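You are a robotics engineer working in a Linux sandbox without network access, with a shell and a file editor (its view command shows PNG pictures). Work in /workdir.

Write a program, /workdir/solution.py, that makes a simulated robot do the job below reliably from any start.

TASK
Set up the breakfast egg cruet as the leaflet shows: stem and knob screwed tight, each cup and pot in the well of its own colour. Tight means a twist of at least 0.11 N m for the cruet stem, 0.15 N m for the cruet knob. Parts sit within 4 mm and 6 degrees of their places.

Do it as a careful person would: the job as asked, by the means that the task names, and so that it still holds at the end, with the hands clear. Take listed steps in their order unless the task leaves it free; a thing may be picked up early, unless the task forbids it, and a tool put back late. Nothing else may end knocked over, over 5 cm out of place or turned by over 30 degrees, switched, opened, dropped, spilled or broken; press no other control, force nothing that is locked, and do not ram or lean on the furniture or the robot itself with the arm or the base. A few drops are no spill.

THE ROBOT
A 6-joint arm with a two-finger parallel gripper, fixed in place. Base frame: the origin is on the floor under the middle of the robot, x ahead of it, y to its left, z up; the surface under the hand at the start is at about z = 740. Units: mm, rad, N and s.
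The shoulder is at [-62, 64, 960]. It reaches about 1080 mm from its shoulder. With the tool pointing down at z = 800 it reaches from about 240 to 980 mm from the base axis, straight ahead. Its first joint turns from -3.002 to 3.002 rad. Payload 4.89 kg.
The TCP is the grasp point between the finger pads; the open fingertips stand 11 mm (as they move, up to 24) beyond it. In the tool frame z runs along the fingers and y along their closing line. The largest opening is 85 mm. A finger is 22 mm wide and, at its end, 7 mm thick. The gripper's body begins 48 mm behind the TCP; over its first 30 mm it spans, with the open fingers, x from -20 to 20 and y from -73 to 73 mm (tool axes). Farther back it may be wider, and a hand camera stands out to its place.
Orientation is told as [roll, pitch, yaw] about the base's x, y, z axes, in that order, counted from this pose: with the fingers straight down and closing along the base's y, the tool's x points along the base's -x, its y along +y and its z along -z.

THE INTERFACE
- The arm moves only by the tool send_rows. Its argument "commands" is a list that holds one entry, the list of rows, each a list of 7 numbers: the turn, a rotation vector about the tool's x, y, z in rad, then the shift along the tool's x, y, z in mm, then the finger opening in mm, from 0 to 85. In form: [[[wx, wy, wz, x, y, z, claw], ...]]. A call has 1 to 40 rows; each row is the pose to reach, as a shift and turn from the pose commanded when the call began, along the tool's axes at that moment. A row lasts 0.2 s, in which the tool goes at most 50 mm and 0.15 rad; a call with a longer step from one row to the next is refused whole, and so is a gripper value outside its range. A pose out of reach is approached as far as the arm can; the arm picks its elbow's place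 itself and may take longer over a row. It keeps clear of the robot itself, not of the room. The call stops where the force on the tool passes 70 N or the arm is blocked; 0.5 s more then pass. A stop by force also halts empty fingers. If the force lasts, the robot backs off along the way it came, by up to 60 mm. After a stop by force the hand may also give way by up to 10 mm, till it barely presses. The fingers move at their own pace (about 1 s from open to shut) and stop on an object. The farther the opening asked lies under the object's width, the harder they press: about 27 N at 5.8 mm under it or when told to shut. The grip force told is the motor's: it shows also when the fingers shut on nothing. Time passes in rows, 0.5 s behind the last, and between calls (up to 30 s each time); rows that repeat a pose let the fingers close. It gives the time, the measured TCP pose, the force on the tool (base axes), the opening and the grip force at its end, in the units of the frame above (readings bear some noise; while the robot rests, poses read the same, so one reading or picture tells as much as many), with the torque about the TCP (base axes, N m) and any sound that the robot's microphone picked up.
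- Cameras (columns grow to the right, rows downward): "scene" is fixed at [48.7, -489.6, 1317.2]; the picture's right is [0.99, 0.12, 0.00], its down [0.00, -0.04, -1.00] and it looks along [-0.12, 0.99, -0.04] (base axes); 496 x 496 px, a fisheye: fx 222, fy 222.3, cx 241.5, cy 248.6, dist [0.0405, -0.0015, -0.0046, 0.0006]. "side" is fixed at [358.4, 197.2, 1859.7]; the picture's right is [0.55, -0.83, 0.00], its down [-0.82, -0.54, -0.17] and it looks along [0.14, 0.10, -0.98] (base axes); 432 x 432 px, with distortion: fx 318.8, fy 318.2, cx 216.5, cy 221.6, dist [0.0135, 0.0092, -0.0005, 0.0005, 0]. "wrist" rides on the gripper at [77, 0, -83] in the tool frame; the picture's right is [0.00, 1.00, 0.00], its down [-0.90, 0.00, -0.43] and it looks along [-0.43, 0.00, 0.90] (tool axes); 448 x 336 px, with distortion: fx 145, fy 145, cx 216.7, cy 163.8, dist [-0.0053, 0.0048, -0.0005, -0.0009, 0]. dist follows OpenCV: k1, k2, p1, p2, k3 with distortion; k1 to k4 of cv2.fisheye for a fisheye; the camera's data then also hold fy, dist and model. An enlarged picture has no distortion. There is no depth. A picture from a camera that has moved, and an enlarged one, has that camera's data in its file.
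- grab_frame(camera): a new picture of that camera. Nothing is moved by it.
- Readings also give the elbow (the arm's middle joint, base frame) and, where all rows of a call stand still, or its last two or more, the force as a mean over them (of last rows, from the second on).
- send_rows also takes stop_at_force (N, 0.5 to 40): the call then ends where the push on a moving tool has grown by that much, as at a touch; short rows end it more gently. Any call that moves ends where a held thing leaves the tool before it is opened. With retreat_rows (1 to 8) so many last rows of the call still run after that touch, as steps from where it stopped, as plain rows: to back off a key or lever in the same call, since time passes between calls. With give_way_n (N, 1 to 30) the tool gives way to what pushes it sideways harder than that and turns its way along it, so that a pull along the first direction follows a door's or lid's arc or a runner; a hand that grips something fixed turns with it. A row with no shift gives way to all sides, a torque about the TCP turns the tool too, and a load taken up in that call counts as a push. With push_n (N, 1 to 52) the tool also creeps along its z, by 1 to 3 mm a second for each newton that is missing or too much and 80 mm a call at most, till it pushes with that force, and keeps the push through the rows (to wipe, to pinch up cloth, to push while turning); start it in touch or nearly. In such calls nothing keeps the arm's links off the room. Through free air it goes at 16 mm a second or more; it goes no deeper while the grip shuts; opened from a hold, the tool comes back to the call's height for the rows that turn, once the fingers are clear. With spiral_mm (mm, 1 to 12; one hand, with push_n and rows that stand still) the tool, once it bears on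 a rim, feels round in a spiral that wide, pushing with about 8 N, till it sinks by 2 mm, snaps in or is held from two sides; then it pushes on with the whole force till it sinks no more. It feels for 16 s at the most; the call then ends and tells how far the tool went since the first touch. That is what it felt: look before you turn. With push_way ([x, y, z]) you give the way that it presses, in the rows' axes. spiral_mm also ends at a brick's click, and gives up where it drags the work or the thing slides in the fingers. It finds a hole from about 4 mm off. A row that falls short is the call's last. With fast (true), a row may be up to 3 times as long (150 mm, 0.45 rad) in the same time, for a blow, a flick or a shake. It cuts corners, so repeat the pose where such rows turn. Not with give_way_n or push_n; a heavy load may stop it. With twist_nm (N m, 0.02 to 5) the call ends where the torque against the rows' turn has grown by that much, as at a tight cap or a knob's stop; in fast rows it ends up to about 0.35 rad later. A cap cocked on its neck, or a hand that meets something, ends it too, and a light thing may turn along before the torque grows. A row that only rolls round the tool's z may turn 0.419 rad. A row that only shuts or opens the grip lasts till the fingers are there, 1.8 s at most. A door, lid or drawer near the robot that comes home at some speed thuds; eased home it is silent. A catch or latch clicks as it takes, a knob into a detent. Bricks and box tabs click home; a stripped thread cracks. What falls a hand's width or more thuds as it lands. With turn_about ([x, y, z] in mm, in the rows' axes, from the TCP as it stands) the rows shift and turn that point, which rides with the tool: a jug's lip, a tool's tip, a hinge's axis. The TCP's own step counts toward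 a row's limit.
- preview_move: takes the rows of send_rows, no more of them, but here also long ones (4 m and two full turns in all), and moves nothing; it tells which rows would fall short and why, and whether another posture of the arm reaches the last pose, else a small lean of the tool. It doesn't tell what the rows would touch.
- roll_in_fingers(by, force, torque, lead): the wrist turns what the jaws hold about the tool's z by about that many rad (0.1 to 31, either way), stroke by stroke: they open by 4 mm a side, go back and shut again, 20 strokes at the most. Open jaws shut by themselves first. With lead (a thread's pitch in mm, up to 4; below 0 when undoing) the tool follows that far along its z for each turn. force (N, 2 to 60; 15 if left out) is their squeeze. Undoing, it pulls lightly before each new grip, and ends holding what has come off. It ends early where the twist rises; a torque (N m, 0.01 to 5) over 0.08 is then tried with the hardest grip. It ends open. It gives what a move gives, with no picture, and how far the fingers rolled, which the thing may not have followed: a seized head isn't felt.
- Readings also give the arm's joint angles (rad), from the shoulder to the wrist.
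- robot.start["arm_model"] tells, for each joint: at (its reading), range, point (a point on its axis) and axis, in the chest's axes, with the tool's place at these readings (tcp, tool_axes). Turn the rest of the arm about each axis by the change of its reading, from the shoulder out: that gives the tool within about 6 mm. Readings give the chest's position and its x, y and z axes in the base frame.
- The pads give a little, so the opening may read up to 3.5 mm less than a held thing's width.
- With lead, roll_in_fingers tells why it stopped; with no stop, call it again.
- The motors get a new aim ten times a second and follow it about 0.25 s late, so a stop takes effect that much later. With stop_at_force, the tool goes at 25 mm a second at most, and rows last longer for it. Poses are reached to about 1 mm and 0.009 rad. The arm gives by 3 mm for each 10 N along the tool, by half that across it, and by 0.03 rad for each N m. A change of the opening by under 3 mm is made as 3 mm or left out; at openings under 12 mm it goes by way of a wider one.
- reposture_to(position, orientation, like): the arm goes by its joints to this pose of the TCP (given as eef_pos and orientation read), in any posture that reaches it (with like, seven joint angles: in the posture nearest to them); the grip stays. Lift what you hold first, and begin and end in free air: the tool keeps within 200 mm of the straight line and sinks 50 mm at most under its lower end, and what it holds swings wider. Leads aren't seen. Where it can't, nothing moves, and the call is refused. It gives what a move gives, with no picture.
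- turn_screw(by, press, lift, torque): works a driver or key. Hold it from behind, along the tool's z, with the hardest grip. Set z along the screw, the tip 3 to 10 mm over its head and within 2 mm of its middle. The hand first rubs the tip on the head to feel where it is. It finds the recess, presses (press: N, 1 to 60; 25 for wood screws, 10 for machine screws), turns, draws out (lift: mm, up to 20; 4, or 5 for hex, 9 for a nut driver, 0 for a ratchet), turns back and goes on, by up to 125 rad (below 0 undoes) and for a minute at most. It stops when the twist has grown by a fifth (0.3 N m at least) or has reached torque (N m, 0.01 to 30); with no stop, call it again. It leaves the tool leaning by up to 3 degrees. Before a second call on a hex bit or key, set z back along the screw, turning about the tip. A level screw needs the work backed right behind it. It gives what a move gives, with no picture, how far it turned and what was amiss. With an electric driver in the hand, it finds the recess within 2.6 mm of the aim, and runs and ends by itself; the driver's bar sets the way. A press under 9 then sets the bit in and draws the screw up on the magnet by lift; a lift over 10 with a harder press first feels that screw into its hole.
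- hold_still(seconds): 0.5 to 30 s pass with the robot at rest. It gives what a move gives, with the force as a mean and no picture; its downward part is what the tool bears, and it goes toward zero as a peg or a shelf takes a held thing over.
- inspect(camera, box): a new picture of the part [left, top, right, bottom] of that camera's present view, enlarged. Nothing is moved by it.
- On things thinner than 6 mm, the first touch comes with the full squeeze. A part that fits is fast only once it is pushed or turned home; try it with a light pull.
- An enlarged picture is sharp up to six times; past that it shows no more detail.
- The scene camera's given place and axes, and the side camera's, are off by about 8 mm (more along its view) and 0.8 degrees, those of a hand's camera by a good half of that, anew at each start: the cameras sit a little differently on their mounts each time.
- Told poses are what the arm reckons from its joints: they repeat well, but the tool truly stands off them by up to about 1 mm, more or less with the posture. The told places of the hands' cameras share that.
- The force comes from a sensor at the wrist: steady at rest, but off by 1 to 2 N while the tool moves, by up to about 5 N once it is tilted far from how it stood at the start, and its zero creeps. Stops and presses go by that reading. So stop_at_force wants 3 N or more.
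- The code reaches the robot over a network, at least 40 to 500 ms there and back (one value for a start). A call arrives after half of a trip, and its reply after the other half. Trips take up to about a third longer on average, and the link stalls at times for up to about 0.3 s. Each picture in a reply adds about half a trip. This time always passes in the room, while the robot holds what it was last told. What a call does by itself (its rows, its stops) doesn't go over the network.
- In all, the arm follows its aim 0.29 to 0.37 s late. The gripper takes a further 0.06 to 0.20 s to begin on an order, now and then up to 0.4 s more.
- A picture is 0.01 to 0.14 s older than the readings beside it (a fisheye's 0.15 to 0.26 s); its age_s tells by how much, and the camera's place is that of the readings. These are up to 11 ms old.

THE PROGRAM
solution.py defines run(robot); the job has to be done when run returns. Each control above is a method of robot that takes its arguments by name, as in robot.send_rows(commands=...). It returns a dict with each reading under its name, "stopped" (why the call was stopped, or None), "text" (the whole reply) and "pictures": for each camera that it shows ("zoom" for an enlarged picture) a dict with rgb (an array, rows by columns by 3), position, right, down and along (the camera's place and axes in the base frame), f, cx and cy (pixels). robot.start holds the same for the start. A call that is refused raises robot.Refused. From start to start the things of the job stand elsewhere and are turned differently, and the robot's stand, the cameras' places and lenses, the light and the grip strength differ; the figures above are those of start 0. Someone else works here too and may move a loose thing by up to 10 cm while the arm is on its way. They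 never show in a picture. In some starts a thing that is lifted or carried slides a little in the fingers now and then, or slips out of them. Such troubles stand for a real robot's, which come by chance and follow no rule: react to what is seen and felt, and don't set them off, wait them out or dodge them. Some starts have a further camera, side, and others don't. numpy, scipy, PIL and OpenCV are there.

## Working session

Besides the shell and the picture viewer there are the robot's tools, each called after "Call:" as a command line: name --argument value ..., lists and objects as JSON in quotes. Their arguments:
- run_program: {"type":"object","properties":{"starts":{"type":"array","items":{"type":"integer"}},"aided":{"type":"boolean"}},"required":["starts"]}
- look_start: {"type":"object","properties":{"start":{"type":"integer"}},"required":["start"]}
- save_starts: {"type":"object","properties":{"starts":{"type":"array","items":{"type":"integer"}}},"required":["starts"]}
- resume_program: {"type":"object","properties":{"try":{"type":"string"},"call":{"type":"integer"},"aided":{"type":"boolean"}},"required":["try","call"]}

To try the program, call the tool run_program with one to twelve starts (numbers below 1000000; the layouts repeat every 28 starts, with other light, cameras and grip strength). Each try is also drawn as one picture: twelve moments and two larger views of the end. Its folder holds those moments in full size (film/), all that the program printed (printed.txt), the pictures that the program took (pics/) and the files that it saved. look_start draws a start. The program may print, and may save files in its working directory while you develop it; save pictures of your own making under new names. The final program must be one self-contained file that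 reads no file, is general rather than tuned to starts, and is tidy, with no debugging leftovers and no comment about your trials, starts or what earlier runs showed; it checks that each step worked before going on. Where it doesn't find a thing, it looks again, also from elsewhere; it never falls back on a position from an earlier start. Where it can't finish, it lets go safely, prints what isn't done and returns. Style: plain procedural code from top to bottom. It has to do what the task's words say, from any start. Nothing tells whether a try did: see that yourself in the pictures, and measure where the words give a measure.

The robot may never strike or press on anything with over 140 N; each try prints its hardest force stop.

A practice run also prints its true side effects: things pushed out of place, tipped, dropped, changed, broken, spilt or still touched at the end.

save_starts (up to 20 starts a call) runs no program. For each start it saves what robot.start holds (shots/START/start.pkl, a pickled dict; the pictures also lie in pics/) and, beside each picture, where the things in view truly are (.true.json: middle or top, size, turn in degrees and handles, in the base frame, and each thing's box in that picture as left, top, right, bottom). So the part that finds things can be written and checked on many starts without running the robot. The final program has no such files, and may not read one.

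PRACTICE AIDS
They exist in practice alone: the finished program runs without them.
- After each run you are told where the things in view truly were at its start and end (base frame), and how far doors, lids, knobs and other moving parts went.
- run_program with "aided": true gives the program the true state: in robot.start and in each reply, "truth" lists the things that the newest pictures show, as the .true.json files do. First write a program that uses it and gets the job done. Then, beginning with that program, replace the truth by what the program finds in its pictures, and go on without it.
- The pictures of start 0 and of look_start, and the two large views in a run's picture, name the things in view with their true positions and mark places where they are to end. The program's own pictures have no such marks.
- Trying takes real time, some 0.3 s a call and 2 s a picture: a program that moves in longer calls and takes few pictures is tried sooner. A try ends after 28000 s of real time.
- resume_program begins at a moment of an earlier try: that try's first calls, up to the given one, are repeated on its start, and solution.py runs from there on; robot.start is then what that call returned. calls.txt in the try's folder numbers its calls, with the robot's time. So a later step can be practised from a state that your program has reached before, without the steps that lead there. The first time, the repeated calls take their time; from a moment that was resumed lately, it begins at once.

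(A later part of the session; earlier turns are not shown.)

```bash
cd /workdir && cat src/d_scene.py
```

```text
# ---------------------------------------------------------------- finding things

def rate(views, kind, places, turns, blur, best_of):
    """For each turn and place: the mean match of the thing's outline in the views that show it best."""
    best = np.zeros((best_of + 1, len(turns), len(places)), np.float32)
    for view in views:
        edges = edge_map(view, blur)
        for k, axes in enumerate(turns):
            scores, shares = match(view, edges, kind, places, axes)
            best[0, k] = scores * np.minimum(1, shares / 0.7)
        best.sort(axis=0)
    return best[1:].mean(0)


def busy(views, places, within):
    """The places that have a clear edge nearby in most of the views that show them."""
    votes, count = np.zeros(len(places)), np.zeros(len(places))
    for view in views:
        edges = edge_map(view, 1.0)
        gaps = cv2.distanceTransform((np.hypot(edges[..., 0], edges[..., 1]) < 0.8).astype(np.uint8), cv2.DIST_L2, 3)
        shown = shows(view, places)
        count += shown
        votes += shown & (sample(gaps, project(view, places)) * ((places - view.eye) @ view.axes[:, 2]) < within * view.f)
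    return places[votes > 0.7 * count] if (votes > 0.7 * count).any() else places


def yaws(start, stop, step):
    return [turn(angle * UP) for angle in np.arange(start, stop, step)]


def search(views, kind, places, turns, blur=1.0, best_of=1):
    """The thing at the best of these places and turns."""
    scores = rate(views, kind, places, turns, blur, best_of)
    k, i = np.unravel_index(scores.argmax(), scores.shape)
    thing = thing_at(kind, places[i], turns[k])
    thing.score = scores[k, i]
    return thing


def halved(view):
    return Record(**{**vars(view), "rgb": cv2.pyrDown(view.rgb), "free": cv2.pyrDown(view.free),
                     "f": view.f / 2, "centre": view.centre / 2})


def find_board(views, kind, places, turns, best_of):
    """A large thing that stands on the table: searched roughly, then finely, then fitted."""
    thing = search([halved(view) for view in views], kind, busy(views, places, 40 if kind != "rack" else 20), turns, 1.3, best_of)
    yaw = bearing(thing.axes[:, 0])
    thing = search(views, kind, grid(thing.place, 16, 2), yaws(yaw - 0.08, yaw + 0.09, 0.016), 1.2, best_of)
    return refine(views, thing, [4, 4, 0, 0, 0, 0.03])


def calibrate(views, base):
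    """The hand camera's true mounting, from the painted wells as they show in views from many poses."""
    outline = outline_of("wells", None, 4.0)
    seen = []
    for view in views:
        sight = unit(view.eye - base.place)
        places = np.vstack([grid(base.place + depth * sight, 26, 2) for depth in range(-30, 31, 5)])
        wells = search([view], "wells", places, [base.axes], 2.0)
        for spread in ([4, 4, 4, 0, 0, 0.02], [2, 2, 4, 0.02, 0.02, 0.02]):
            wells = refine([view], wells, spread)
        points = wells.place + outline[:, :3] @ wells.axes.T
        uv, normals = flatten(view, points, outline[:, 3:] @ wells.axes.T)
        offsets, weights = nearest_edges(view, uv, normals, 2.0)
        seen.append((view, uv + offsets[:, None] * normals, normals, weights * shows(view, points)))

    def misfit(x):
        points = base.place + [x[6], x[7], 0] + outline[:, :3] @ (turn(x[8] * UP) @ base.axes).T
        misses = [((project(mount(view, x[:6]), points) - edges) * normals).sum(1) * weights
                  for view, edges, normals, weights in seen]
        return np.concatenate(misses + [x[:3] / 8, x[3:6] / 0.016])

    x = np.zeros(9)
    for width in (5.0, 0.5):
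        x = least_squares(misfit, x, loss="cauchy", f_scale=width, x_scale=[1, 1, 1, .01, .01, .01, 1, 1, .01]).x
    fitted = thing_at("base", base.place + [x[6], x[7], 0], turn(x[8] * UP) @ base.axes)
    return x[:6], fitted, np.median(np.abs(misfit(x)))


def colour_at(view, points):
    """Brightness against the whole picture, then red and blue against green."""
    red, green, blue = np.log(np.median(sample(view.rgb, project(view, points)), axis=0) + 8.0)
    tint = np.array([red - green, blue - green])
    brightness = (red + green + blue) / 3 - np.log(np.median(view.rgb[::4, ::4]) + 8.0)
    return np.r_[0.4 * brightness, tint / np.hypot(0.8, np.linalg.norm(tint))]


def colour_of(views, part):
    """The part's colour in the views that show most of its side."""
    radii, heights = np.array(PROFILES[part.kind][1:-1], float).T
    low, high, share = SKINS[part.kind]
    levels = np.linspace(low, high, 6)[:, None, None]
    out = heading(np.linspace(0, 2 * np.pi, 24, endpoint=False))
    skin = (np.interp(levels, heights, radii) * share * out + levels * UP).reshape(-1, 3)
    colours = []
    for view in sorted(views, key=lambda view: abs(unit(view.eye - part.place) @ part.axes[:, 2])):
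        facing = np.cos(bearing(skin) - bearing((view.eye - part.place) @ part.axes)) > 0.5
        points = part.place + skin[facing] @ part.axes.T
        if shows(view, points).mean() > 0.6:
            colours.append(colour_at(view, points[shows(view, points)]))
    return np.median(colours[:5], axis=0) if colours else np.full(3, 9.0)


def candidates(views, kind, places, count):
    """The most likely things of a kind that stand at these places, fitted and with their colours."""
    scores, found = rate(views, kind, places, [LEVEL], 1.0, min(3, len(views)))[0], []
    while len(found) < count and len(places) and scores.max() > 0.1:
        thing = refine(views, thing_at(kind, places[scores.argmax()]), [3, 3, 0, 0, 0, 0])
        thing.score, thing.tint = (thing.score + scores.max()) / 2, colour_of(views, thing)
        found.append(thing)
        scores[span(places, places[scores.argmax()]) < 20] = -1
    return found


def likeness(candidate, part):
    """A candidate's score, less what its colour differs from the part's; steel mirrors its surroundings."""
    slack = 0.4 if part.colour == "steel" else 0.15
    return candidate.score - 0.8 * max(0.0, np.linalg.norm(candidate.tint - COLOURS[part.colour]) - slack)


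def identify(job, views, places):
    """Finds the parts that stand at these places, the clearest first."""
    places = busy(views, places[room_at(places, others(job)) > 5], 25)
    offers = []
    for kind in sorted({part.kind for part in job.parts if part.lost}):
        wanted = [part for part in job.parts if part.kind == kind]
        offers += [(likeness(found, part), found, part)
                   for found in candidates(views, kind, places, len(wanted) + 6) for part in wanted]
    for merit, found, part in sorted(offers, key=lambda offer: -offer[0]):
        if merit > 0.35 and part.lost and room_at(found.place, others(job)) > max(PROFILES[part.kind])[0] - 4:
            part.place, part.axes, part.lost = found.place, found.axes, False


def fit_freely(job, views, part, guess):
    """A guess at the part's pose, fitted in all its freedoms and rated."""
    found = guess
    for reach in (6.0, 3.0):
        found = refine(views, found, [3, 3, 3, 0.1, 0.1, 0.1], others(job, part), reach=reach)
    found.tint = colour_of(views, found)
    shown = np.mean([shows(view, np.array([found.place, middle_of(found)])) for view in views])
    taken = any(np.linalg.norm(middle_of(other) - middle_of(found)) < 18 for other in others(job, part) if other in job.parts)
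    found.score = likeness(found, part) * min(1.0, shown + 0.3) * (not taken)
    return found


def guess_poses(views, kind, places, tilt):
    """The likeliest poses of a part that rests at one of the places with this tilt."""
    places = places + foot_height(kind, tilt) * UP
    step = 7 / max(PROFILES[kind][-1][1] * np.sin(tilt), 1.0)
    turns = [spin @ turn([0, tilt, 0]) @ turn(np.pi / 2 * UP) for spin in yaws(0, 2 * np.pi, step)]
    rolls = yaws(0, 2 * np.pi, np.pi / 2) if kind == "spoon" else [LEVEL]
    scores = rate([halved(view) for view in views], kind, places, turns, 1.0, len(views))
    best, guesses = scores.max(0), []
    for _ in range(6):
        i = best.argmax()
        nearby = np.vstack([grid(places[i] + rise * UP, 4, 2) for rise in (-6, 0, 6)])
        spins = [spin @ turns[scores[:, i].argmax()] @ roll for spin in yaws(-step / 2, step / 2 + 0.01, step / 4) for roll in rolls]
        guesses.append(search(views, kind, nearby, spins, 1.3, len(views)))
        best[span(places, places[i]) < 12] = -1
    return guesses


def mask(views, board):
    """Takes a board, and what lies behind it, out of the views."""
    for view in views:
        rows = outline_of(board.kind, (view.eye - board.place) @ board.axes, 10.0)
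        blank(view, board.place + rows[:, :3] @ board.axes.T)


def table_places(centre, radius, step):
    """Places on the table round a centre, as far as the arm can get to them."""
    places = grid(np.r_[centre[:2], TABLE], radius, step)
    return places[np.abs(span(places, SHOULDER) - 730) < 420]


def station(job, azimuth, radius, lean):
    """Two pictures of the table from high above."""
    travel(job, within_reach(np.r_[(radius * heading(azimuth))[:2], 1150, azimuth, lean]))
    return [look(job, box) for box in ((0, 0, 250, 188), (198, 0, 448, 188))]


def overview(job, twist=0.0):
    """Pictures of the whole table; a twist takes them from other places."""
    stations = ((-0.55, 480, 0.15), (-0.55, 760, 0.2), (-0.2, 760, 0.2), (0.2, 760, 0.2), (0.55, 760, 0.2),
                (0.55, 480, 0.15), (0, 480, 0.25))
    azimuth = bearing(job.base.place) + twist
    return [view for side, radius, lean in stations for view in station(job, azimuth + side, radius - 150 * abs(twist), lean)]


def find_base(job):
    """Finds the base, calibrates the hand camera on it and reads the colours of its wells."""
    start = bearing(job.pose[:3])
    for side in (0, -0.7, 0.7, 0, -1.4, 1.4):
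        wide = station(job, np.clip(start + side, -1.5, 1.5), 480, 0.25)
        places = table_places(np.zeros(3), 950, 9)
        base = find_board(wide, "base", places[np.abs(bearing(places) - job.pose[3]) < 1.1], yaws(0, np.pi, 0.08), 1)
        if base.score < 0.5:
            continue
        job.things, views = [base], []
        for twist, height, left in ((0, 1000, 0), (0, 1040, 200), (1.6, 1000, 0), (1.6, 860, 0), (0, 860, 0),
                                    (-1.6, 860, 0), (-1.6, 1000, 0), (0, 1040, -200)):
            yaw = bearing(base.place) + twist
            travel(job, within_reach(np.r_[(base.place + turn(yaw * UP) @ [40, left, 0])[:2], height, yaw, 0]))
            views.append(look(job, (92 - 0.35 * left, 0, 342 - 0.35 * left, 188)))
        travel(job, within_reach(np.r_[job.pose[:2], 1150, job.pose[3:]]))
        correction, base, misfit = calibrate(views + [view for view in wide if shows(view, base.place)], base)
        base = refine([mount(view, correction) for view in views], base, [3, 3, 0, 0, 0, 0.03])
        note("base", base, misfit, correction)
        if misfit < 0.4 and base.score > 0.7:
            job.correction, job.base, job.things = correction, base, [base]
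            mount(job.lens, correction)
            for kind, wells in (("cup", CUP_WELLS), ("pot", POT_WELLS)):
                seen = [colour_at(views[0], circle(on(base, *well, WELL_FLOOR), 8, 3)[:, :3]) for well in wells]
                orders = permutations(colour for other, colour in PARTS if other == kind)
                order = min(orders, key=lambda order: np.square(np.subtract(seen, [COLOURS[c] for c in order])).sum())
                job.wells.update(zip(order, wells))
            return
    raise Stuck("the cruet base was not found")


def find_furniture(job, views):
    """Adds the leaflet, the spoon rack and the egg tray to the known things; False if one of them is unclear."""
    job.things, azimuth, places = [job.base], bearing(job.base.place), table_places(job.base.place, 620, 10)
    for kind, turns in (("leaflet", yaws(azimuth - 0.8, azimuth + 0.8, 0.05)), ("rack", yaws(0, np.pi, 0.1)),
                        ("tray", yaws(0, np.pi / 2, 0.13))):
        board = find_board(views, kind, places[room_at(places, job.things) > 20], turns, 3)
        note("board", board)
        if board.score < 0.4:
            return False
        job.things.append(board)
        if kind != "tray":
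            mask(views, board)
    job.leaflet, job.rack = job.things[1:3]
    if job.rack.axes[:, 1] @ (job.rack.place - SHOULDER) < 0:
        job.rack.axes = turn(np.pi * UP) @ job.rack.axes
    return True


def rack_spoon(job, spoon):
    """Takes a spoon to hang in its own hole of the rack."""
    spoon.place, spoon.axes, spoon.stand = on(job.rack, *spoon.home), upright(spoon.axes), job.rack
    spoon.lost, spoon.fallen, spoon.grip = False, False, "spoon"


def survey(job):
    """Finds everything on the table; a part that stays unseen is looked for again when its turn comes."""
    find_base(job)
    views = []
    for twist in (0.0, 0.2, -0.2):
        views += overview(job, twist)
        if find_furniture(job, views):
            break
    else:
        raise Stuck("the leaflet, the spoon rack or the egg tray was not found")
    job.things += job.parts
    for part in job.parts:
        part.place = job.base.place
    for spoon, hole in zip(job.parts[-4:], RACK_HOLES):
        spoon.home, spoon.axes = (*hole, 14), job.rack.axes
        rack_spoon(job, spoon)
    identify(job, views, table_places(job.base.place, 750, 3))
    job.footprints = np.float32([thing.place[:2] for thing in job.things])
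```

```bash
cd /workdir && cat src/e_task.py
```

```text
# ---------------------------------------------------------------- where parts belong
# A berth names a kind of part, the thing that it rests on (support), its place on that (seat), its tilt there,
# and the two heights of SEATS. Each part carries its own final berth.

def assign_seats(job):
    stem, ring = job.parts[:2]
    cups = [part for part in job.parts if part.kind == "cup"]
    for part in job.parts:
        (part.entry, part.rest), part.tilt = SEATS[part.kind], 0.0
        if part.kind == "stem":
            part.support, part.seat = job.base, (0, 0, DECK)
        elif part.kind == "ring":
            part.support, part.seat = stem, (0, 0, 90)
        elif part.kind == "knob":
            part.support, part.seat = ring, (0, 0, 20)
        elif part.kind in ("cup", "pot"):
            part.support, part.seat = job.base, (*job.wells[part.colour], WELL_FLOOR)
        elif part.kind == "egg":
            part.support, part.seat = cups.pop(), (0, 0, 26.5)
        else:
            part.support, part.seat = ring, None


def assign_holes(job):
    """Shares out the ring's holes so that the hand can bring each spoon to its own."""
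    spoons, seats = job.parts[-4:], [(*hole, -62) for hole in RING_HOLES]
    merit = np.zeros((4, 4))
    for (i, spoon), (k, seat) in product(enumerate(spoons), enumerate(seats)):
        spoon.seat = seat
        merit[i, k] = max(-99, rate_grips(job, spoon)[1].max())
    for spoon, k in zip(spoons, max(permutations(range(4)), key=lambda order: merit[range(4), order].sum())):
        spoon.seat = seats[k]


def site_of(job, berth):
    """A part as it stands in the berth: square with the base, a spoon with its hollow side outward."""
    place, axes = on(berth.support, *berth.seat), job.base.axes
    if berth.kind == "spoon":
        quarters = np.round(bearing((place - berth.support.place) @ axes) / (np.pi / 2))
        axes = turn((quarters + 1) * np.pi / 2 * UP) @ axes
    return thing_at(berth.kind, place, axes)


def empty_spot(job, part):
    """A place on the table, within easy reach, with much room round it."""
    hull = cv2.convexHull(job.footprints)
    places = table_places(job.base.place, 400, 15)
    places = places[[cv2.pointPolygonTest(hull, tuple(place[:2]), False) > 0 for place in places]]
    merit = np.minimum(room_at(places, others(job, part)), 120) - 0.02 * span(places, job.pose[:3])
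    return places[np.argmax(merit - np.maximum(np.abs(span(places, SHOULDER) - 620) - 170, 0))]


def spare_berth(job):
    """Where the held part can wait: in its hole of the rack or on an empty spot, lying if the hand cannot right it."""
    part, lean = job.held, upright_lean(job)
    tilt = np.sign(lean) * FALLEN[part.kind] * (abs(lean) > LEANS.max() + 0.03)
    if part.kind == "spoon" and not tilt:
        entry, rest = SEATS[part.grip]
        return Record(kind="spoon", support=job.rack, seat=part.home, tilt=0.0, entry=entry, rest=rest)
    spot = thing_at("table", empty_spot(job, part))
    return Record(kind=part.kind, support=spot, seat=(0, 0, foot_height(part.kind, tilt)), tilt=tilt, entry=8, rest=0)


def title(part):
    return f"{part.colour} {part.kind}" if part.kind in ("cup", "pot") else part.kind


# ---------------------------------------------------------------- planning grips

def round_yaws(site, first, step):
    """Yaws all round from the first, wound so that the wrist can take them at the site."""
    middle = bearing(site.place - SHOULDER) - np.arcsin(min(1.0, 134 / span(site.place, SHOULDER)))
    return middle + wrap(first + np.arange(0, YAWS, step) * 2 * np.pi / YAWS - middle)


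def grips_at(site, grip):
    """The poses, by lean and yaw, that hold a part at the site; for a tilted one the first yaw is that of its tilt."""
    height, width = GRIPS[grip]
    yaw, lean = np.meshgrid(round_yaws(site, bearing(site.axes[:, 2 if tilt_of(site) > UPRIGHT else 1]), 1), LEANS)
    poses = np.dstack([np.zeros(yaw.shape + (3,)), yaw, lean])
    pad = np.dstack([np.clip(20 * lean, -7, 7) * site.axes[2, 2], 0 * lean, 0 * lean + fingertip(width) - 5])
    return shifted(poses, on(site, 0, 0, height) - (tool_axes(poses) @ pad[..., None])[..., 0])


def merits(job, poses, opening, spare, lift):
    """How good the poses are to come to and to rise from: mostly the room (mm) round the hand."""
    flat = poses.reshape(-1, 5)
    stops = [flat, backed(flat, 35), backed(flat, 75), shifted(flat, lift * UP)]
    possible = np.all([posture(stop).possible for stop in stops], axis=0)
    room = np.min([clearance(job, stop[possible], opening, spare) for stop in stops], axis=0)
    merit = np.full(len(flat), -np.inf)
    merit[possible] = np.minimum(room, 9) + 5 * np.minimum(room - 2, 0)
    merit -= np.maximum(7 * flat[:, 4], -12 * flat[:, 4]) + 0.2 * np.abs(posture(flat).wound)
    return merit.reshape(poses.shape[:-1])


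def lift_of(part):
    """How far a part has to rise to be clear of what it stands on or in."""
    return part.entry + 15 if part.place[2] > TABLE + 6 else 25


def opening_for(part):
    """The opening to come over a part with; a fallen one often lies close beside something."""
    return GRIPS[part.grip][1] + (11.0 if part.fallen else 18.0)


def rate_grips(job, part):
    """The poses to take the part in, and how good each is for taking it and for what is to follow."""
    width, grips = GRIPS[part.grip][1], grips_at(part, part.grip)
    rise = np.zeros(grips.shape[:2])
    if part.fallen or part.kind == "egg":
        rise = np.clip(2.8 - clearance(job, grips.reshape(-1, 5), width, [part]), 0, 8).reshape(rise.shape)
    grips = shifted(grips, rise[..., None] * UP)
    merit = merits(job, grips, opening_for(part), [part], lift_of(part)) - 0.5 * rise
    for failed in part.failed:
        merit -= 5 * (np.abs(wrap(grips[..., 3] - failed[3], np.pi)) < 0.4) * (span(grips, failed) < 40)
    if part.fallen:
        ways = heading(np.arange(YAWS) * 2 * np.pi / YAWS)
        righted = np.abs(LEANS[:, None] + tilt_of(part) * ways[:, 0])
        merit += 12 * (righted <= LEANS.max()) + 4 * (np.pi / 2 - righted)
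        merit[:, np.abs(np.sin(tilt_of(part)) * ways[:, 1]) > 0.12] = -np.inf
        return grips.reshape(-1, 5), merit.ravel()
    if part.kind == "spoon":
        merit[:, np.arange(YAWS) % (YAWS // 2) != YAWS // 4] = -np.inf
        merit[LEANS < 0] -= 6
    merit[np.abs(LEANS) > MOST_LEAN.get(part.kind, 1)] -= 4
    if part.kind not in THREADED:
        step = YAW_STEPS.get(part.kind, 1)
        spare = [part] + [part.support] * (part.kind == "egg")
        later = merits(job, shifted(grips_at(site_of(job, part), part.grip), part.rest * UP), width + 10, spare, part.entry + HOVER)
        merit += np.tile(later.reshape(len(LEANS), -1, step).max(1), YAWS // step)
    return grips.reshape(-1, 5), merit.ravel()


def best_pose(job, poses, merit, stay):
    """The pose of most merit; once the hand is there, small gains are not worth a turn."""
    best = np.argmax(merit - stay * np.minimum(1.5, 20 * np.abs(poses[:, 3:] - job.pose[3:]).sum(1)))
    note("best", merit[best], poses[best])
    if merit[best] < -25:
        raise Stuck("the hand has no room there")
    return poses[best]


def upright_lean(job):
    """The hand's lean at which the held part stands upright."""
    return np.arctan2(-job.hold.axes[0, 2], -job.hold.axes[2, 2])


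def carrying_poses(job, place, yaws, lean):
    """The poses, one for each yaw, that have the held part's foot at the place."""
    poses = np.c_[np.zeros((len(yaws), 3)), yaws, np.full(len(yaws), lean)]
    return shifted(poses, place - tool_axes(poses) @ job.hold.place)


def plan_seating(job, berth, stay):
    """The best pose that has the held part in the berth."""
    part, site, lean = job.held, site_of(job, berth), upright_lean(job) - berth.tilt
    if berth is part and part.kind in YAW_STEPS:
        twist = bearing(tool_axes(np.r_[0, 0, 0, 0, lean]) @ job.hold.axes[:, 0])
        yaws = round_yaws(site, bearing(site.axes[:, 0]) - twist, YAW_STEPS[part.kind])
    else:
        yaws = round_yaws(site, job.pose[3], 1)
    poses = carrying_poses(job, site.place, yaws, lean)
    if berth.tilt:
        poses[:, :2] = site.place[:2]
    spare = [berth.support] * (part.kind == "egg")
    merit = merits(job, shifted(poses, berth.rest * UP), GRIPS[part.grip][1] + 10, spare, berth.entry + HOVER)
    if berth is part and part.kind in THREADED:
        merit -= 2 * posture(poses).wound
    return best_pose(job, poses, merit, stay)


# ---------------------------------------------------------------- looking closely

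def portrait(job, part, margin):
    """An enlarged picture of a part."""
    radii, heights = np.array(PROFILES[part.kind]).T
    return close_up(job, [part.place, on(part, 0, 0, 116 if part.kind == "spoon" else heights.max())], radii.max() + margin)


def stations(job, place, back, height):
    """Takes the hand to three sides of a place in turn: so far back from it, and at least so high."""
    for yaw in bearing(place - SHOULDER) + np.array([1.6, 0, -1.9]):
        poses = np.array([within_reach(np.r_[(place - back * heading(yaw))[:2], height + rise, yaw, 0], inward)
                          for rise, inward in ((0, 0), (30, 0), (60, 30), (110, 70), (200, 150))])
        travel(job, poses[np.minimum(clearance(job, poses, 40, loaded=True), 30).argmax()])
        if not job.held and job.opening < 85:
            set_opening(job, 85)
        yield


def fit_holes(job, view, ring, width):
    """The ring, turned by up to the width and shifted so that its four holes and its rim lie on the edges."""
    holes = search([view], "holes", ring.place[None], [ring.axes @ spin for spin in yaws(-width, width + 0.01, 0.02)], 1.5)
    return refine([view], holes, [1, 1, 0.3, 0, 0, 0.04], others(job, job.parts[1]), reach=2.0)


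def confirm(job, part):
    """Looks at a part before it is taken and takes over its exact place; False if it is not there."""
    if part.stand is job.rack:
        check_board(job, job.rack)
        return True
    view = portrait(job, part, 14)
    found = search([view], part.kind, grid(part.place, 9, 1), [part.axes], 1.5)
    found = refine([view], found, [2, 2, 0.3, 0, 0, 0.03 * part.fallen], others(job, part))
    found.tint = colour_of([view], found)
    note("confirm", title(part), found, found.place - part.place, found.tint, view=view, thing=found)
    if found.score < 0.35:
        part.lost = True
        return False
    part.place, part.axes = found.place, fit_holes(job, view, found, 0.78).axes if part.kind == "ring" else found.axes
    if part.kind in ("cup", "pot") and not part.fallen:
        rivals = [other for other in job.parts if other.kind == part.kind and not other.done and not other.fallen]
        owner = max(rivals, key=lambda other: likeness(found, other) + 0.01 * (other is part))
        part.place, part.lost, owner.place, owner.lost = owner.place, owner.lost, part.place, part.lost
    return not part.lost


def hand_frame(job):
    """The tool's axes as they would be without its lean."""
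    return tool_axes(np.r_[0, 0, 0, job.pose[3], 0])


def take_hold(job, part, seen):
    job.held, part.place, part.axes, part.stand = part, seen.place, seen.axes, None
    job.hold = Record(place=(seen.place - job.pose[:3]) @ job.axes, axes=job.axes.T @ seen.axes)


def check_hold(job):
    """Measures whether the held part has slid down between the pads, and how a spoon hangs."""
    part, frame = job.held, hand_frame(job)
    if part.grip == "spoon" and job.pose[4] < -0.04:
        return  # The camera looks along the spoon, whose bowl then hides its handle.
    view = portrait(job, part, 16)
    spread = np.array([1, 1, 0, 0.015, 0.02, 0] if part.kind == "spoon" else [0, 0.3, 0, 0, 0, 0])
    fits = [refine([view], part, spread, frame=frame, reach=2.5)]
    for slide in range(0, 25, 3):
        lower_down = thing_at(part.kind, part.place - slide * UP, part.axes)
        fits.append(refine([view], lower_down, spread + [0, 0, 1.5, 0, 0, 0], frame=frame, reach=2.5))
        fits[-1].score -= 0.06 + 0.003 * slide
    found = max(fits, key=lambda fit: fit.score)
    if part.place[2] - found.place[2] < 2.0:
        found = fits[0]
    note("hold", title(part), job.gap, *[f"{f.score:.2f} {np.round((f.place - part.place) @ frame, 1)}" for f in (fits[0], max(fits[1:], key=lambda fit: fit.score))], "SLID" * (found is not fits[0]), view=view, thing=found)
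    take_hold(job, part, found)


def move_along(job, thing, seen):
    """Takes over a thing's newly seen place, for it and for all that stands on it."""
    spin = seen.axes @ thing.axes.T
    for part in job.parts:
        if part.stand is thing:
            move_along(job, part, thing_at(part.kind, seen.place + spin @ (part.place - thing.place), spin @ part.axes))
    thing.place, thing.axes = seen.place, seen.axes


def check_board(job, board):
    """Measures where the base or the rack is now, and searches for it if it has been moved."""
    view = look(job, (40, 0, 400, 270))
    found = refine([view], board, [1.5, 1.5, 0, 0, 0, 0.01], others(job))
    note("board", found, found.place - board.place, view=view, thing=found)
    if found.score < 0.45:
        views = [close_up(job, [board.place], 280) for _ in stations(job, board.place, -30, 1100)]
        yaw = bearing(board.axes[:, 0])
        found = find_board(views, board.kind, grid(board.place, 160, 8), yaws(yaw - 1.5, yaw + 1.5, 0.08), 3)
        note("board searched", found, found.place - board.place, view=views[1], thing=found)
        if found.score < 0.35:
            raise Stuck(f"the {board.kind} was not found")
    move_along(job, board, found)


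def check_berth(job, berth):
    """Measures where the thing that a berth lies on is now."""
    support = berth.support
    if support.kind == "table":
        return
    if support is job.rack or berth.kind not in ("egg", "spoon"):
        check_board(job, job.rack if support is job.rack else job.base)
        return
    view = portrait(job, support, 6)
    if support.kind == "ring":
        narrow, wide = [fit_holes(job, view, support, width) for width in (0.06, 0.78)]
        found = wide if wide.score > narrow.score + 0.1 else narrow
    else:
        found = refine([view], support, [1.5, 1.5, 0.2, 0, 0, 0], others(job, support))
    note("support", title(support), found, found.place - support.place, view=view, thing=found)
    if found.score < 0.25:
        raise Stuck(f"the {title(support)} is not where it was")
    move_along(job, support, found)


def in_seat(job, part, seen):
    return np.linalg.norm(middle_of(seen) - middle_of(site_of(job, part))) < 4.5 and tilt_of(seen) < UPRIGHT


def shows_seated(job, part, views):
    """Whether the views show the part in its seat; of a spoon only the head can be seen there."""
    site = site_of(job, part)
    site.kind = "head" if part.kind == "spoon" else part.kind
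    found = refine(views, site, [1.5, 1.5, 1.5, 0.03, 0.03, 0], others(job, part))
    note("seated" if len(views) == 1 else "reviewed", title(part), found, found.place - site.place, np.degrees(tilt_of(found)), view=views[-1], thing=found)
< truncated lines 304-330 >
...ts seat; the likeliest first."""
    places = grid(centre, radius, 4)
    among = places[room_at(places, others(job, part)) < 10]
    places = np.vstack([places, among + DECK * UP] + [among + 2 * DECK * UP] * (part.kind == "egg"))
    guesses = [guess for tilt in (0, FALLEN[part.kind]) for guess in guess_poses(views, part.kind, places, tilt)]
    site = site_of(job, part)
    if span(site.place, centre) < radius:
        askew = [(turn(0.3 * way), 2) for way in heading(np.arange(6) * np.pi / 3)]
        for spin, rise in [(LEVEL, 0), (LEVEL, 8), (LEVEL, 16)] + askew:
            foot = middle_of(site) + spin @ (site.place - middle_of(site)) + rise * UP
            guesses.append(thing_at(part.kind, foot, spin @ site.axes))
    return sorted((fit_freely(job, views, part, guess) for guess in guesses), key=lambda found: -found.score)


def haunts(job, part):
    """Spots where a lost part may be: where it was last, then whatever looks like it, ever farther from there."""
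    tried = [np.r_[middle_of(part)[:2], TABLE]]
    yield tried[0]
    tiles = table_places(job.base.place, 640, 280)
    for centre in [tried[0], *sorted(tiles[room_at(tiles, [job.leaflet]) > 0], key=lambda tile: span(tile, tried[0]))]:
        views = [close_up(job, [centre], 200) for _ in stations(job, centre, -30, 1010)]
        offers = likely_poses(job, views, part, centre, 200)
        note("wide", title(part), centre, *[(round(float(f.score), 2), middle_of(f).round()) for f in offers[:3]], view=views[1], thing=offers[0])
        for found in offers[:4]:
            if found.score > 0.3 and span(np.array(tried), middle_of(found)).min() > 30:
                tried.append(np.r_[middle_of(found)[:2], TABLE])
                yield tried[-1]


def relocate(job, part):
    """Finds a lost part and takes over its pose; it may turn out to be in its seat."""
    best, clear, part.stand = thing_at(part.kind, part.place), max(0.43, CLEARLY[part.kind]), None
    for count, spot in enumerate(haunts(job, part)):
        views = [close_up(job, [spot, spot + 130 * UP], 80) for _ in stations(job, spot, 50, 915)]
        if part.kind not in THREADED and span(spot, site_of(job, part).place) < 50 and shows_seated(job, part, views):
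            count_seated(job, part)
            return
        found = likely_poses(job, views, part, spot, 60)[0]
        note("close", title(part), found, np.degrees(tilt_of(found)), view=views[0], thing=found)
        note("close2", title(part), view=views[1], thing=found)
        note("close3", title(part), view=views[2], thing=found)
        best = max(best, found, key=lambda fit: fit.score)
        if best.score > clear + max(0.0, 0.12 - 0.05 * count):
            break
    if best.score < clear:
        raise Stuck("it was not found")
    if in_seat(job, part, best) and part.kind not in THREADED:
        count_seated(job, part)
        return
    part.fallen = tilt_of(best) > (0.4 if part.kind == "spoon" else UPRIGHT)
    part.grip = "handle" if part.fallen and part.kind == "spoon" else part.kind
    part.place, part.axes, part.lost = best.place, best.axes, False
    if not part.fallen:
        height = GRIPS[part.grip][0]
        part.place, part.axes = on(best, 0, 0, height) - height * UP, upright(best.axes)
        for level in TABLE + np.array([0, WELL_FLOOR, DECK]):
            if abs(part.place[2] - level) < 3.5:
                part.place[2] = level


# ---------------------------------------------------------------- picking and placing

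def near(job, pose, shift, angle):
    return np.linalg.norm(job.pose[:3] - pose[:3]) < shift and np.abs(job.pose[3:] - pose[3:]).max() < angle


def withdraw(job):
    follow(job, [*line(job.pose, backed(job.pose, 75)), backed(job.pose, 75), backed(job.pose, 75)])


def let_go(job):
    """Opens the fingers and draws back; a spoon turns as it slides down, so it is squared once more by its bowl."""
    part, job.held = job.held, None
    opening = min(85, max(job.gap, GRIPS[part.grip][1]) + 10)
    for step in [opening] + [0, opening] * (part.grip == "spoon"):
        set_opening(job, step)
    withdraw(job)


def approach(job, part):
    """Brings the open hand over the part and finds it there; returns the pose to take it in, or None."""
    grip = best_pose(job, *rate_grips(job, part), False)
    for _ in range(4):
        job.opening = opening_for(part)
        travel(job, backed(grip, 75))
        if not confirm(job, part):
            break
        grip = best_pose(job, *rate_grips(job, part), True)
        if near(job, backed(grip, 75), 15, 0.2):
            return grip
    return None


def pick(job, part):
    """Takes the part and lifts it clear; False if it has to be tried again."""
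    grip, racked = approach(job, part), part.stand is job.rack
    if grip is None:
        return False
    job.handled = True
    follow(job, [*line(job.pose, backed(grip, 45)), backed(grip, 45)])
    settle(job, backed(grip, 45))
    touched = feel(job, grip, 5.0)
    if touched and not near(job, grip, 3, 0.1):
        note("touched on the way", title(part), job.pose - grip, job.stopped)
        part.failed.append(grip)
        withdraw(job)
        return False
    settle(job, shifted(job.pose, UP) if touched else grip)
    set_opening(job, GENTLY.get(part.kind, 0))
    off_centre = job.axes[:, 1] * ((on(part, 0, 0, GRIPS[part.grip][0]) - job.pose[:3]) @ job.axes[:, 1])
    take_hold(job, part, thing_at(part.kind, part.place - off_centre, part.axes))
    note("closed", title(part), job.gap, job.pose - grip, job.force, touched)
    fits = abs(job.gap - GRIPS[part.grip][1]) < 3
    if fits and part.kind != "spoon" and not part.fallen:
        view = portrait(job, part, 10)
        found = refine([view], part, [1.5, 0.2, 0, 0, 0, 0], frame=hand_frame(job), reach=3.5)
        note("taken", title(part), found, (found.place - part.place) @ hand_frame(job), view=view, thing=found)
        take_hold(job, part, found)
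    grip = job.pose
    if not fits or feel(job, shifted(grip, lift_of(part) * UP), 5.0, 12.0) and "force" in str(job.stopped):
        note("BAD GRIP", title(part), job.gap, job.stopped)
        settle(job, grip)
        part.lost, part.failed = True, part.failed + [grip]
        let_go(job)
    elif not holding(job) and racked:
        rack_spoon(job, part)
    return job.held is not None


def lower(job, pose, berth):
    """Lowers the held part until it touches or is down; returns how high over the pose it then is."""
    hangs = berth.kind == "spoon" and not berth.tilt
    axis, entry, rest = job.held.axes[:, 2] if hangs else UP, berth.entry, berth.rest
    if not feel(job, shifted(pose, (entry + 7) * UP), 4.0):
        settle(job, shifted(pose, (entry + 7) * UP))
        marks = [(entry - 3, 1.3), (rest + 3, 4.0)] * (entry > rest + 10) + [(rest if hangs else rest - 10, 1.3)]
        for height, step in marks:
            if feel(job, shifted(pose, entry * UP + (height - entry) * axis), step):
                break
    return job.pose[2] - pose[2]


def bring(job, berth):
    """Carries the held part into a berth; True once it rests there."""
    pose, misses = plan_seating(job, berth, False), 0
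    for _ in range(12):
        travel(job, shifted(pose, (berth.entry + HOVER) * UP))
        if holding(job):
            check_hold(job)
            check_berth(job, berth)
        if not holding(job):
            return False
        pose = plan_seating(job, berth, True)
        if not near(job, shifted(pose, (job.pose[2] - pose[2]) * UP), 6, 0.06):
            continue
        if misses > 1:
            pose = shifted(pose, 0.9 * np.sqrt(misses) * heading(2.4 * misses))
        height = lower(job, pose, berth)
        note("lowered", title(job.held), height, job.pose - pose, job.force, job.gap)
        if not holding(job):
            return False
        if berth is job.held and berth.kind in THREADED and height < berth.entry + 8:
            if height > berth.rest + 1.2:
                read(job, job.robot.send_rows(commands=[[[0.0] * 7] * 2], push_n=4, spiral_mm=4))
                note("spiral", job.pose - pose, job.force, job.stopped)
            return holding(job)
        if height < max(berth.rest + min(4, (berth.entry - berth.rest) / 2), berth.entry - 25) or berth.support.kind == "table":
            if berth.support.kind == "cup":
                follow(job, [shifted(job.pose, 2.5 * UP)] * 2)  # Else the fingers drag the cup's rim as they open.
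            return True
        misses += 1
        follow(job, line(job.pose, shifted(job.pose, (pose[2] + berth.entry + HOVER - job.pose[2]) * UP), 10.0))
    return False


def put_down(job):
    """Frees the hand: the held part is set aside or, failing that, let down where it is."""
    part, berth = job.held, spare_berth(job)
    try:
        placed = bring(job, berth)
    except Stuck:
        placed = False
    if not holding(job):
        return
    if not placed:
        feel(job, shifted(job.pose, (TABLE - part.place[2]) * UP), 4.0)
    let_go(job)
    if placed and berth.support is job.rack:
        rack_spoon(job, part)
    elif placed and not part.fallen:
        part.place, part.axes = berth.support.place, upright(part.axes)
    else:
        part.lost = True


def shed(job, part):
    """Lets a part that has slipped, and that the fingers have caught again by its end, down on an empty spot."""
    spot = empty_spot(job, part)
    travel(job, within_reach(np.r_[spot[:2], TABLE + 330, bearing(spot - SHOULDER), 0]))
    feel(job, np.r_[job.pose[:2], TABLE + 30, job.pose[3:]], 5.0)
    set_opening(job, min(85, GRIPS[part.grip][1] + 10))
    part.place, part.axes = job.pose[:3], LEVEL
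    withdraw(job)


# ---------------------------------------------------------------- screwing

def start_thread(job):
    """Gives the held part most of a turn under a light push; True if its thread then holds against a light pull."""
    angles = np.linspace(0, 2.9 - posture(job.pose).wound, 45)
    poses = carrying_poses(job, job.held.place, job.pose[3] - angles, job.pose[4])
    follow(job, shifted(poses, -(0.8 + angles[:, None] / (2 * np.pi)) * UP))
    note("turned", job.force, job.pose, job.stopped)
    start = job.pose
    read(job, job.robot.hold_still(seconds=0.5))
    caught = feel(job, shifted(start, 5 * UP), 0.8) and holding(job)
    note("pulled", caught, job.force, job.pose - start)
    settle(job, start if caught else shifted(start, 20 * UP))
    return caught


def tighten(job, part):
    """Turns the part with the full grip until it resists with its twist; False if it did not within a stroke."""
    if posture(job.pose).wound > 1.2:
        follow(job, line(job.pose, job.pose + [0, 0, 0, 2, 0]))
    set_opening(job, 0)
    rows = [[0.0, 0.0, 0.03 * k, 0.0, 0.0, 0.0, 0.0] for k in range(1, 41)]
    read(job, job.robot.send_rows(commands=[rows], twist_nm=TWIST))
    note("tighten", title(part), job.force, job.gap, job.stopped)
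    tight = "torque" in str(job.stopped) and abs(job.gap - GRIPS[part.grip][1]) < 4
    set_opening(job, GRIPS[part.grip][1] + 10)
    return tight


def screw(job, part):
    """Screws the held part, which rests on its stud, home and tight; False if its thread does not catch."""
    if not start_thread(job):
        return False
    job.held, part.slack, part.fixed, part.support.fixed = None, True, True, True
    slid = job.pose[2] - grips_at(site_of(job, part), part.grip)[0, 0, 2] - 4
    if slid > 3:
        set_opening(job, GRIPS[part.grip][1] + 10)
        settle(job, shifted(job.pose, -slid * UP))
    for _ in range(4):
        read(job, job.robot.roll_in_fingers(by=31, force=15, torque=0.06, lead=1.0))
        note("rolled", title(part), job.pose, job.force, job.stopped)
        if job.stopped:
            break
    job.opening, firm = GRIPS[part.grip][1] + 10.0, 0
    for _ in range(10):
        firm = firm + 1 if tighten(job, part) else 0
        if firm == 2:
            part.slack = False
            break
    withdraw(job)
    return True


# ---------------------------------------------------------------- the job

def install(job, part):
    """Makes one attempt to put a part into its seat, from wherever it is."""
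    if part.seat is None:
        assign_holes(job)
    if part.lost:
        relocate(job, part)
    if part.done or not pick(job, part):
        return
    fit_to_seat = not part.fallen and abs(upright_lean(job)) <= MOST_LEAN.get(part.kind, 1)
    if not fit_to_seat or not bring(job, part) or part.kind in THREADED and not screw(job, part):
        return
    if job.held:
        let_go(job)
    if part.fixed or shows_seated(job, part, [portrait(job, site_of(job, part), 12)]):
        count_seated(job, part)
    else:
        part.lost = True


def next_part(job):
    """The first part in the leaflet's order that is still to do and has something to rest on."""
    for part in job.parts:
        supported = part.support is job.base or part.support.done or part.support.fixed
        if supported and not part.done and not part.fixed and part.tries < TRIES:
            return part
    return None


def assemble(job):
    """Installs part after part; the cruet is looked over after any trouble and at the end."""
    while part := next_part(job):
        part.tries += 1
        troubled = False
        try:
            install(job, part)
        except (Stuck, job.robot.Refused) as trouble:
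            print(f"Trouble with the {title(part)}: {trouble}.")
            note("STUCK", title(part), trouble)
            part.tries, troubled = part.tries + 2, True
        if holding(job):
            put_down(job)
        if part.lost and job.opening == 0 and job.gap > 2:
            shed(job, part)
        if job.handled and (troubled or not next_part(job)):
            review(job)


def new_job(robot):
    job = Record(robot=robot, parts=[], things=[], wells={}, held=None, handled=False, opening=85.0,
                 aim=thing_at("aim", SHOULDER), correction=np.zeros(6))
    for kind, colour in PARTS:
        job.parts.append(Record(kind=kind, colour=colour, grip=kind, place=SHOULDER, axes=LEVEL, score=0.0, stand=None, lost=True,
                                fallen=False, done=False, fixed=False, slack=False, tries=0, failed=[]))
    read(job, robot.start)
    job.lens = lens_of(job, robot.start["pictures"]["wrist"])
    return job


def run(robot):
    job = new_job(robot)
    try:
        survey(job)
        note("things", *job.things)
        assign_seats(job)
        assemble(job)
        travel(job, within_reach(np.r_[job.pose[:2], 1100, job.pose[3], 0], 150))
    except (Stuck, robot.Refused) as trouble:
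        print(f"Stopped: {trouble}.")
        note("STOPPED", trouble)
    missing = [title(part) + " not tight" * part.slack for part in job.parts if part.slack or not part.done]
    print("Not done: " + ", ".join(missing) + "." if missing else "The cruet is set up.")
```

```bash
cd /workdir && sed -n 296,335p src/e_task.py
```

```text
def shows_seated(job, part, views):
    """Whether the views show the part in its seat; of a spoon only the head can be seen there."""
    site = site_of(job, part)
    site.kind = "head" if part.kind == "spoon" else part.kind
    found = refine(views, site, [1.5, 1.5, 1.5, 0.03, 0.03, 0], others(job, part))
    note("seated" if len(views) == 1 else "reviewed", title(part), found, found.place - site.place, np.degrees(tilt_of(found)), view=views[-1], thing=found)
    found.kind = part.kind
    return found.score > CLEARLY[part.kind] and in_seat(job, part, found)


def count_seated(job, part):
    site = site_of(job, part)
    part.place, part.axes, part.stand, part.done, part.lost = site.place, site.axes, part.support, True, False


def review(job):
    """Looks at the cruet from three sides; a loose part that no longer shows in its seat counts as lost."""
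    views = {part: [] for part in job.parts if part.done or part.fixed}
    for _ in stations(job, job.base.place, 60, 1000):
        check_board(job, job.base)
        for part in views:
            views[part].append(portrait(job, part, 12))
    for part in views:
        part.done = shows_seated(job, part, views[part])
    for part in views:
        part.lost = not part.done and not part.fixed
    job.handled = False


# ---------------------------------------------------------------- finding a lost part

def likely_poses(job, views, part, centre, radius):
    """Poses of a part round a place on the table: standing, fallen or askew in its seat; the likeliest first."""
    places = grid(centre, radius, 4)
    among = places[room_at(places, others(job, part)) < 10]
    places = np.vstack([places, among + DECK * UP] + [among + 2 * DECK * UP] * (part.kind == "egg"))
    guesses = [guess for tilt in (0, FALLEN[part.kind]) for guess in guess_poses(views, part.kind, places, tilt)]
    site = site_of(job, part)
```

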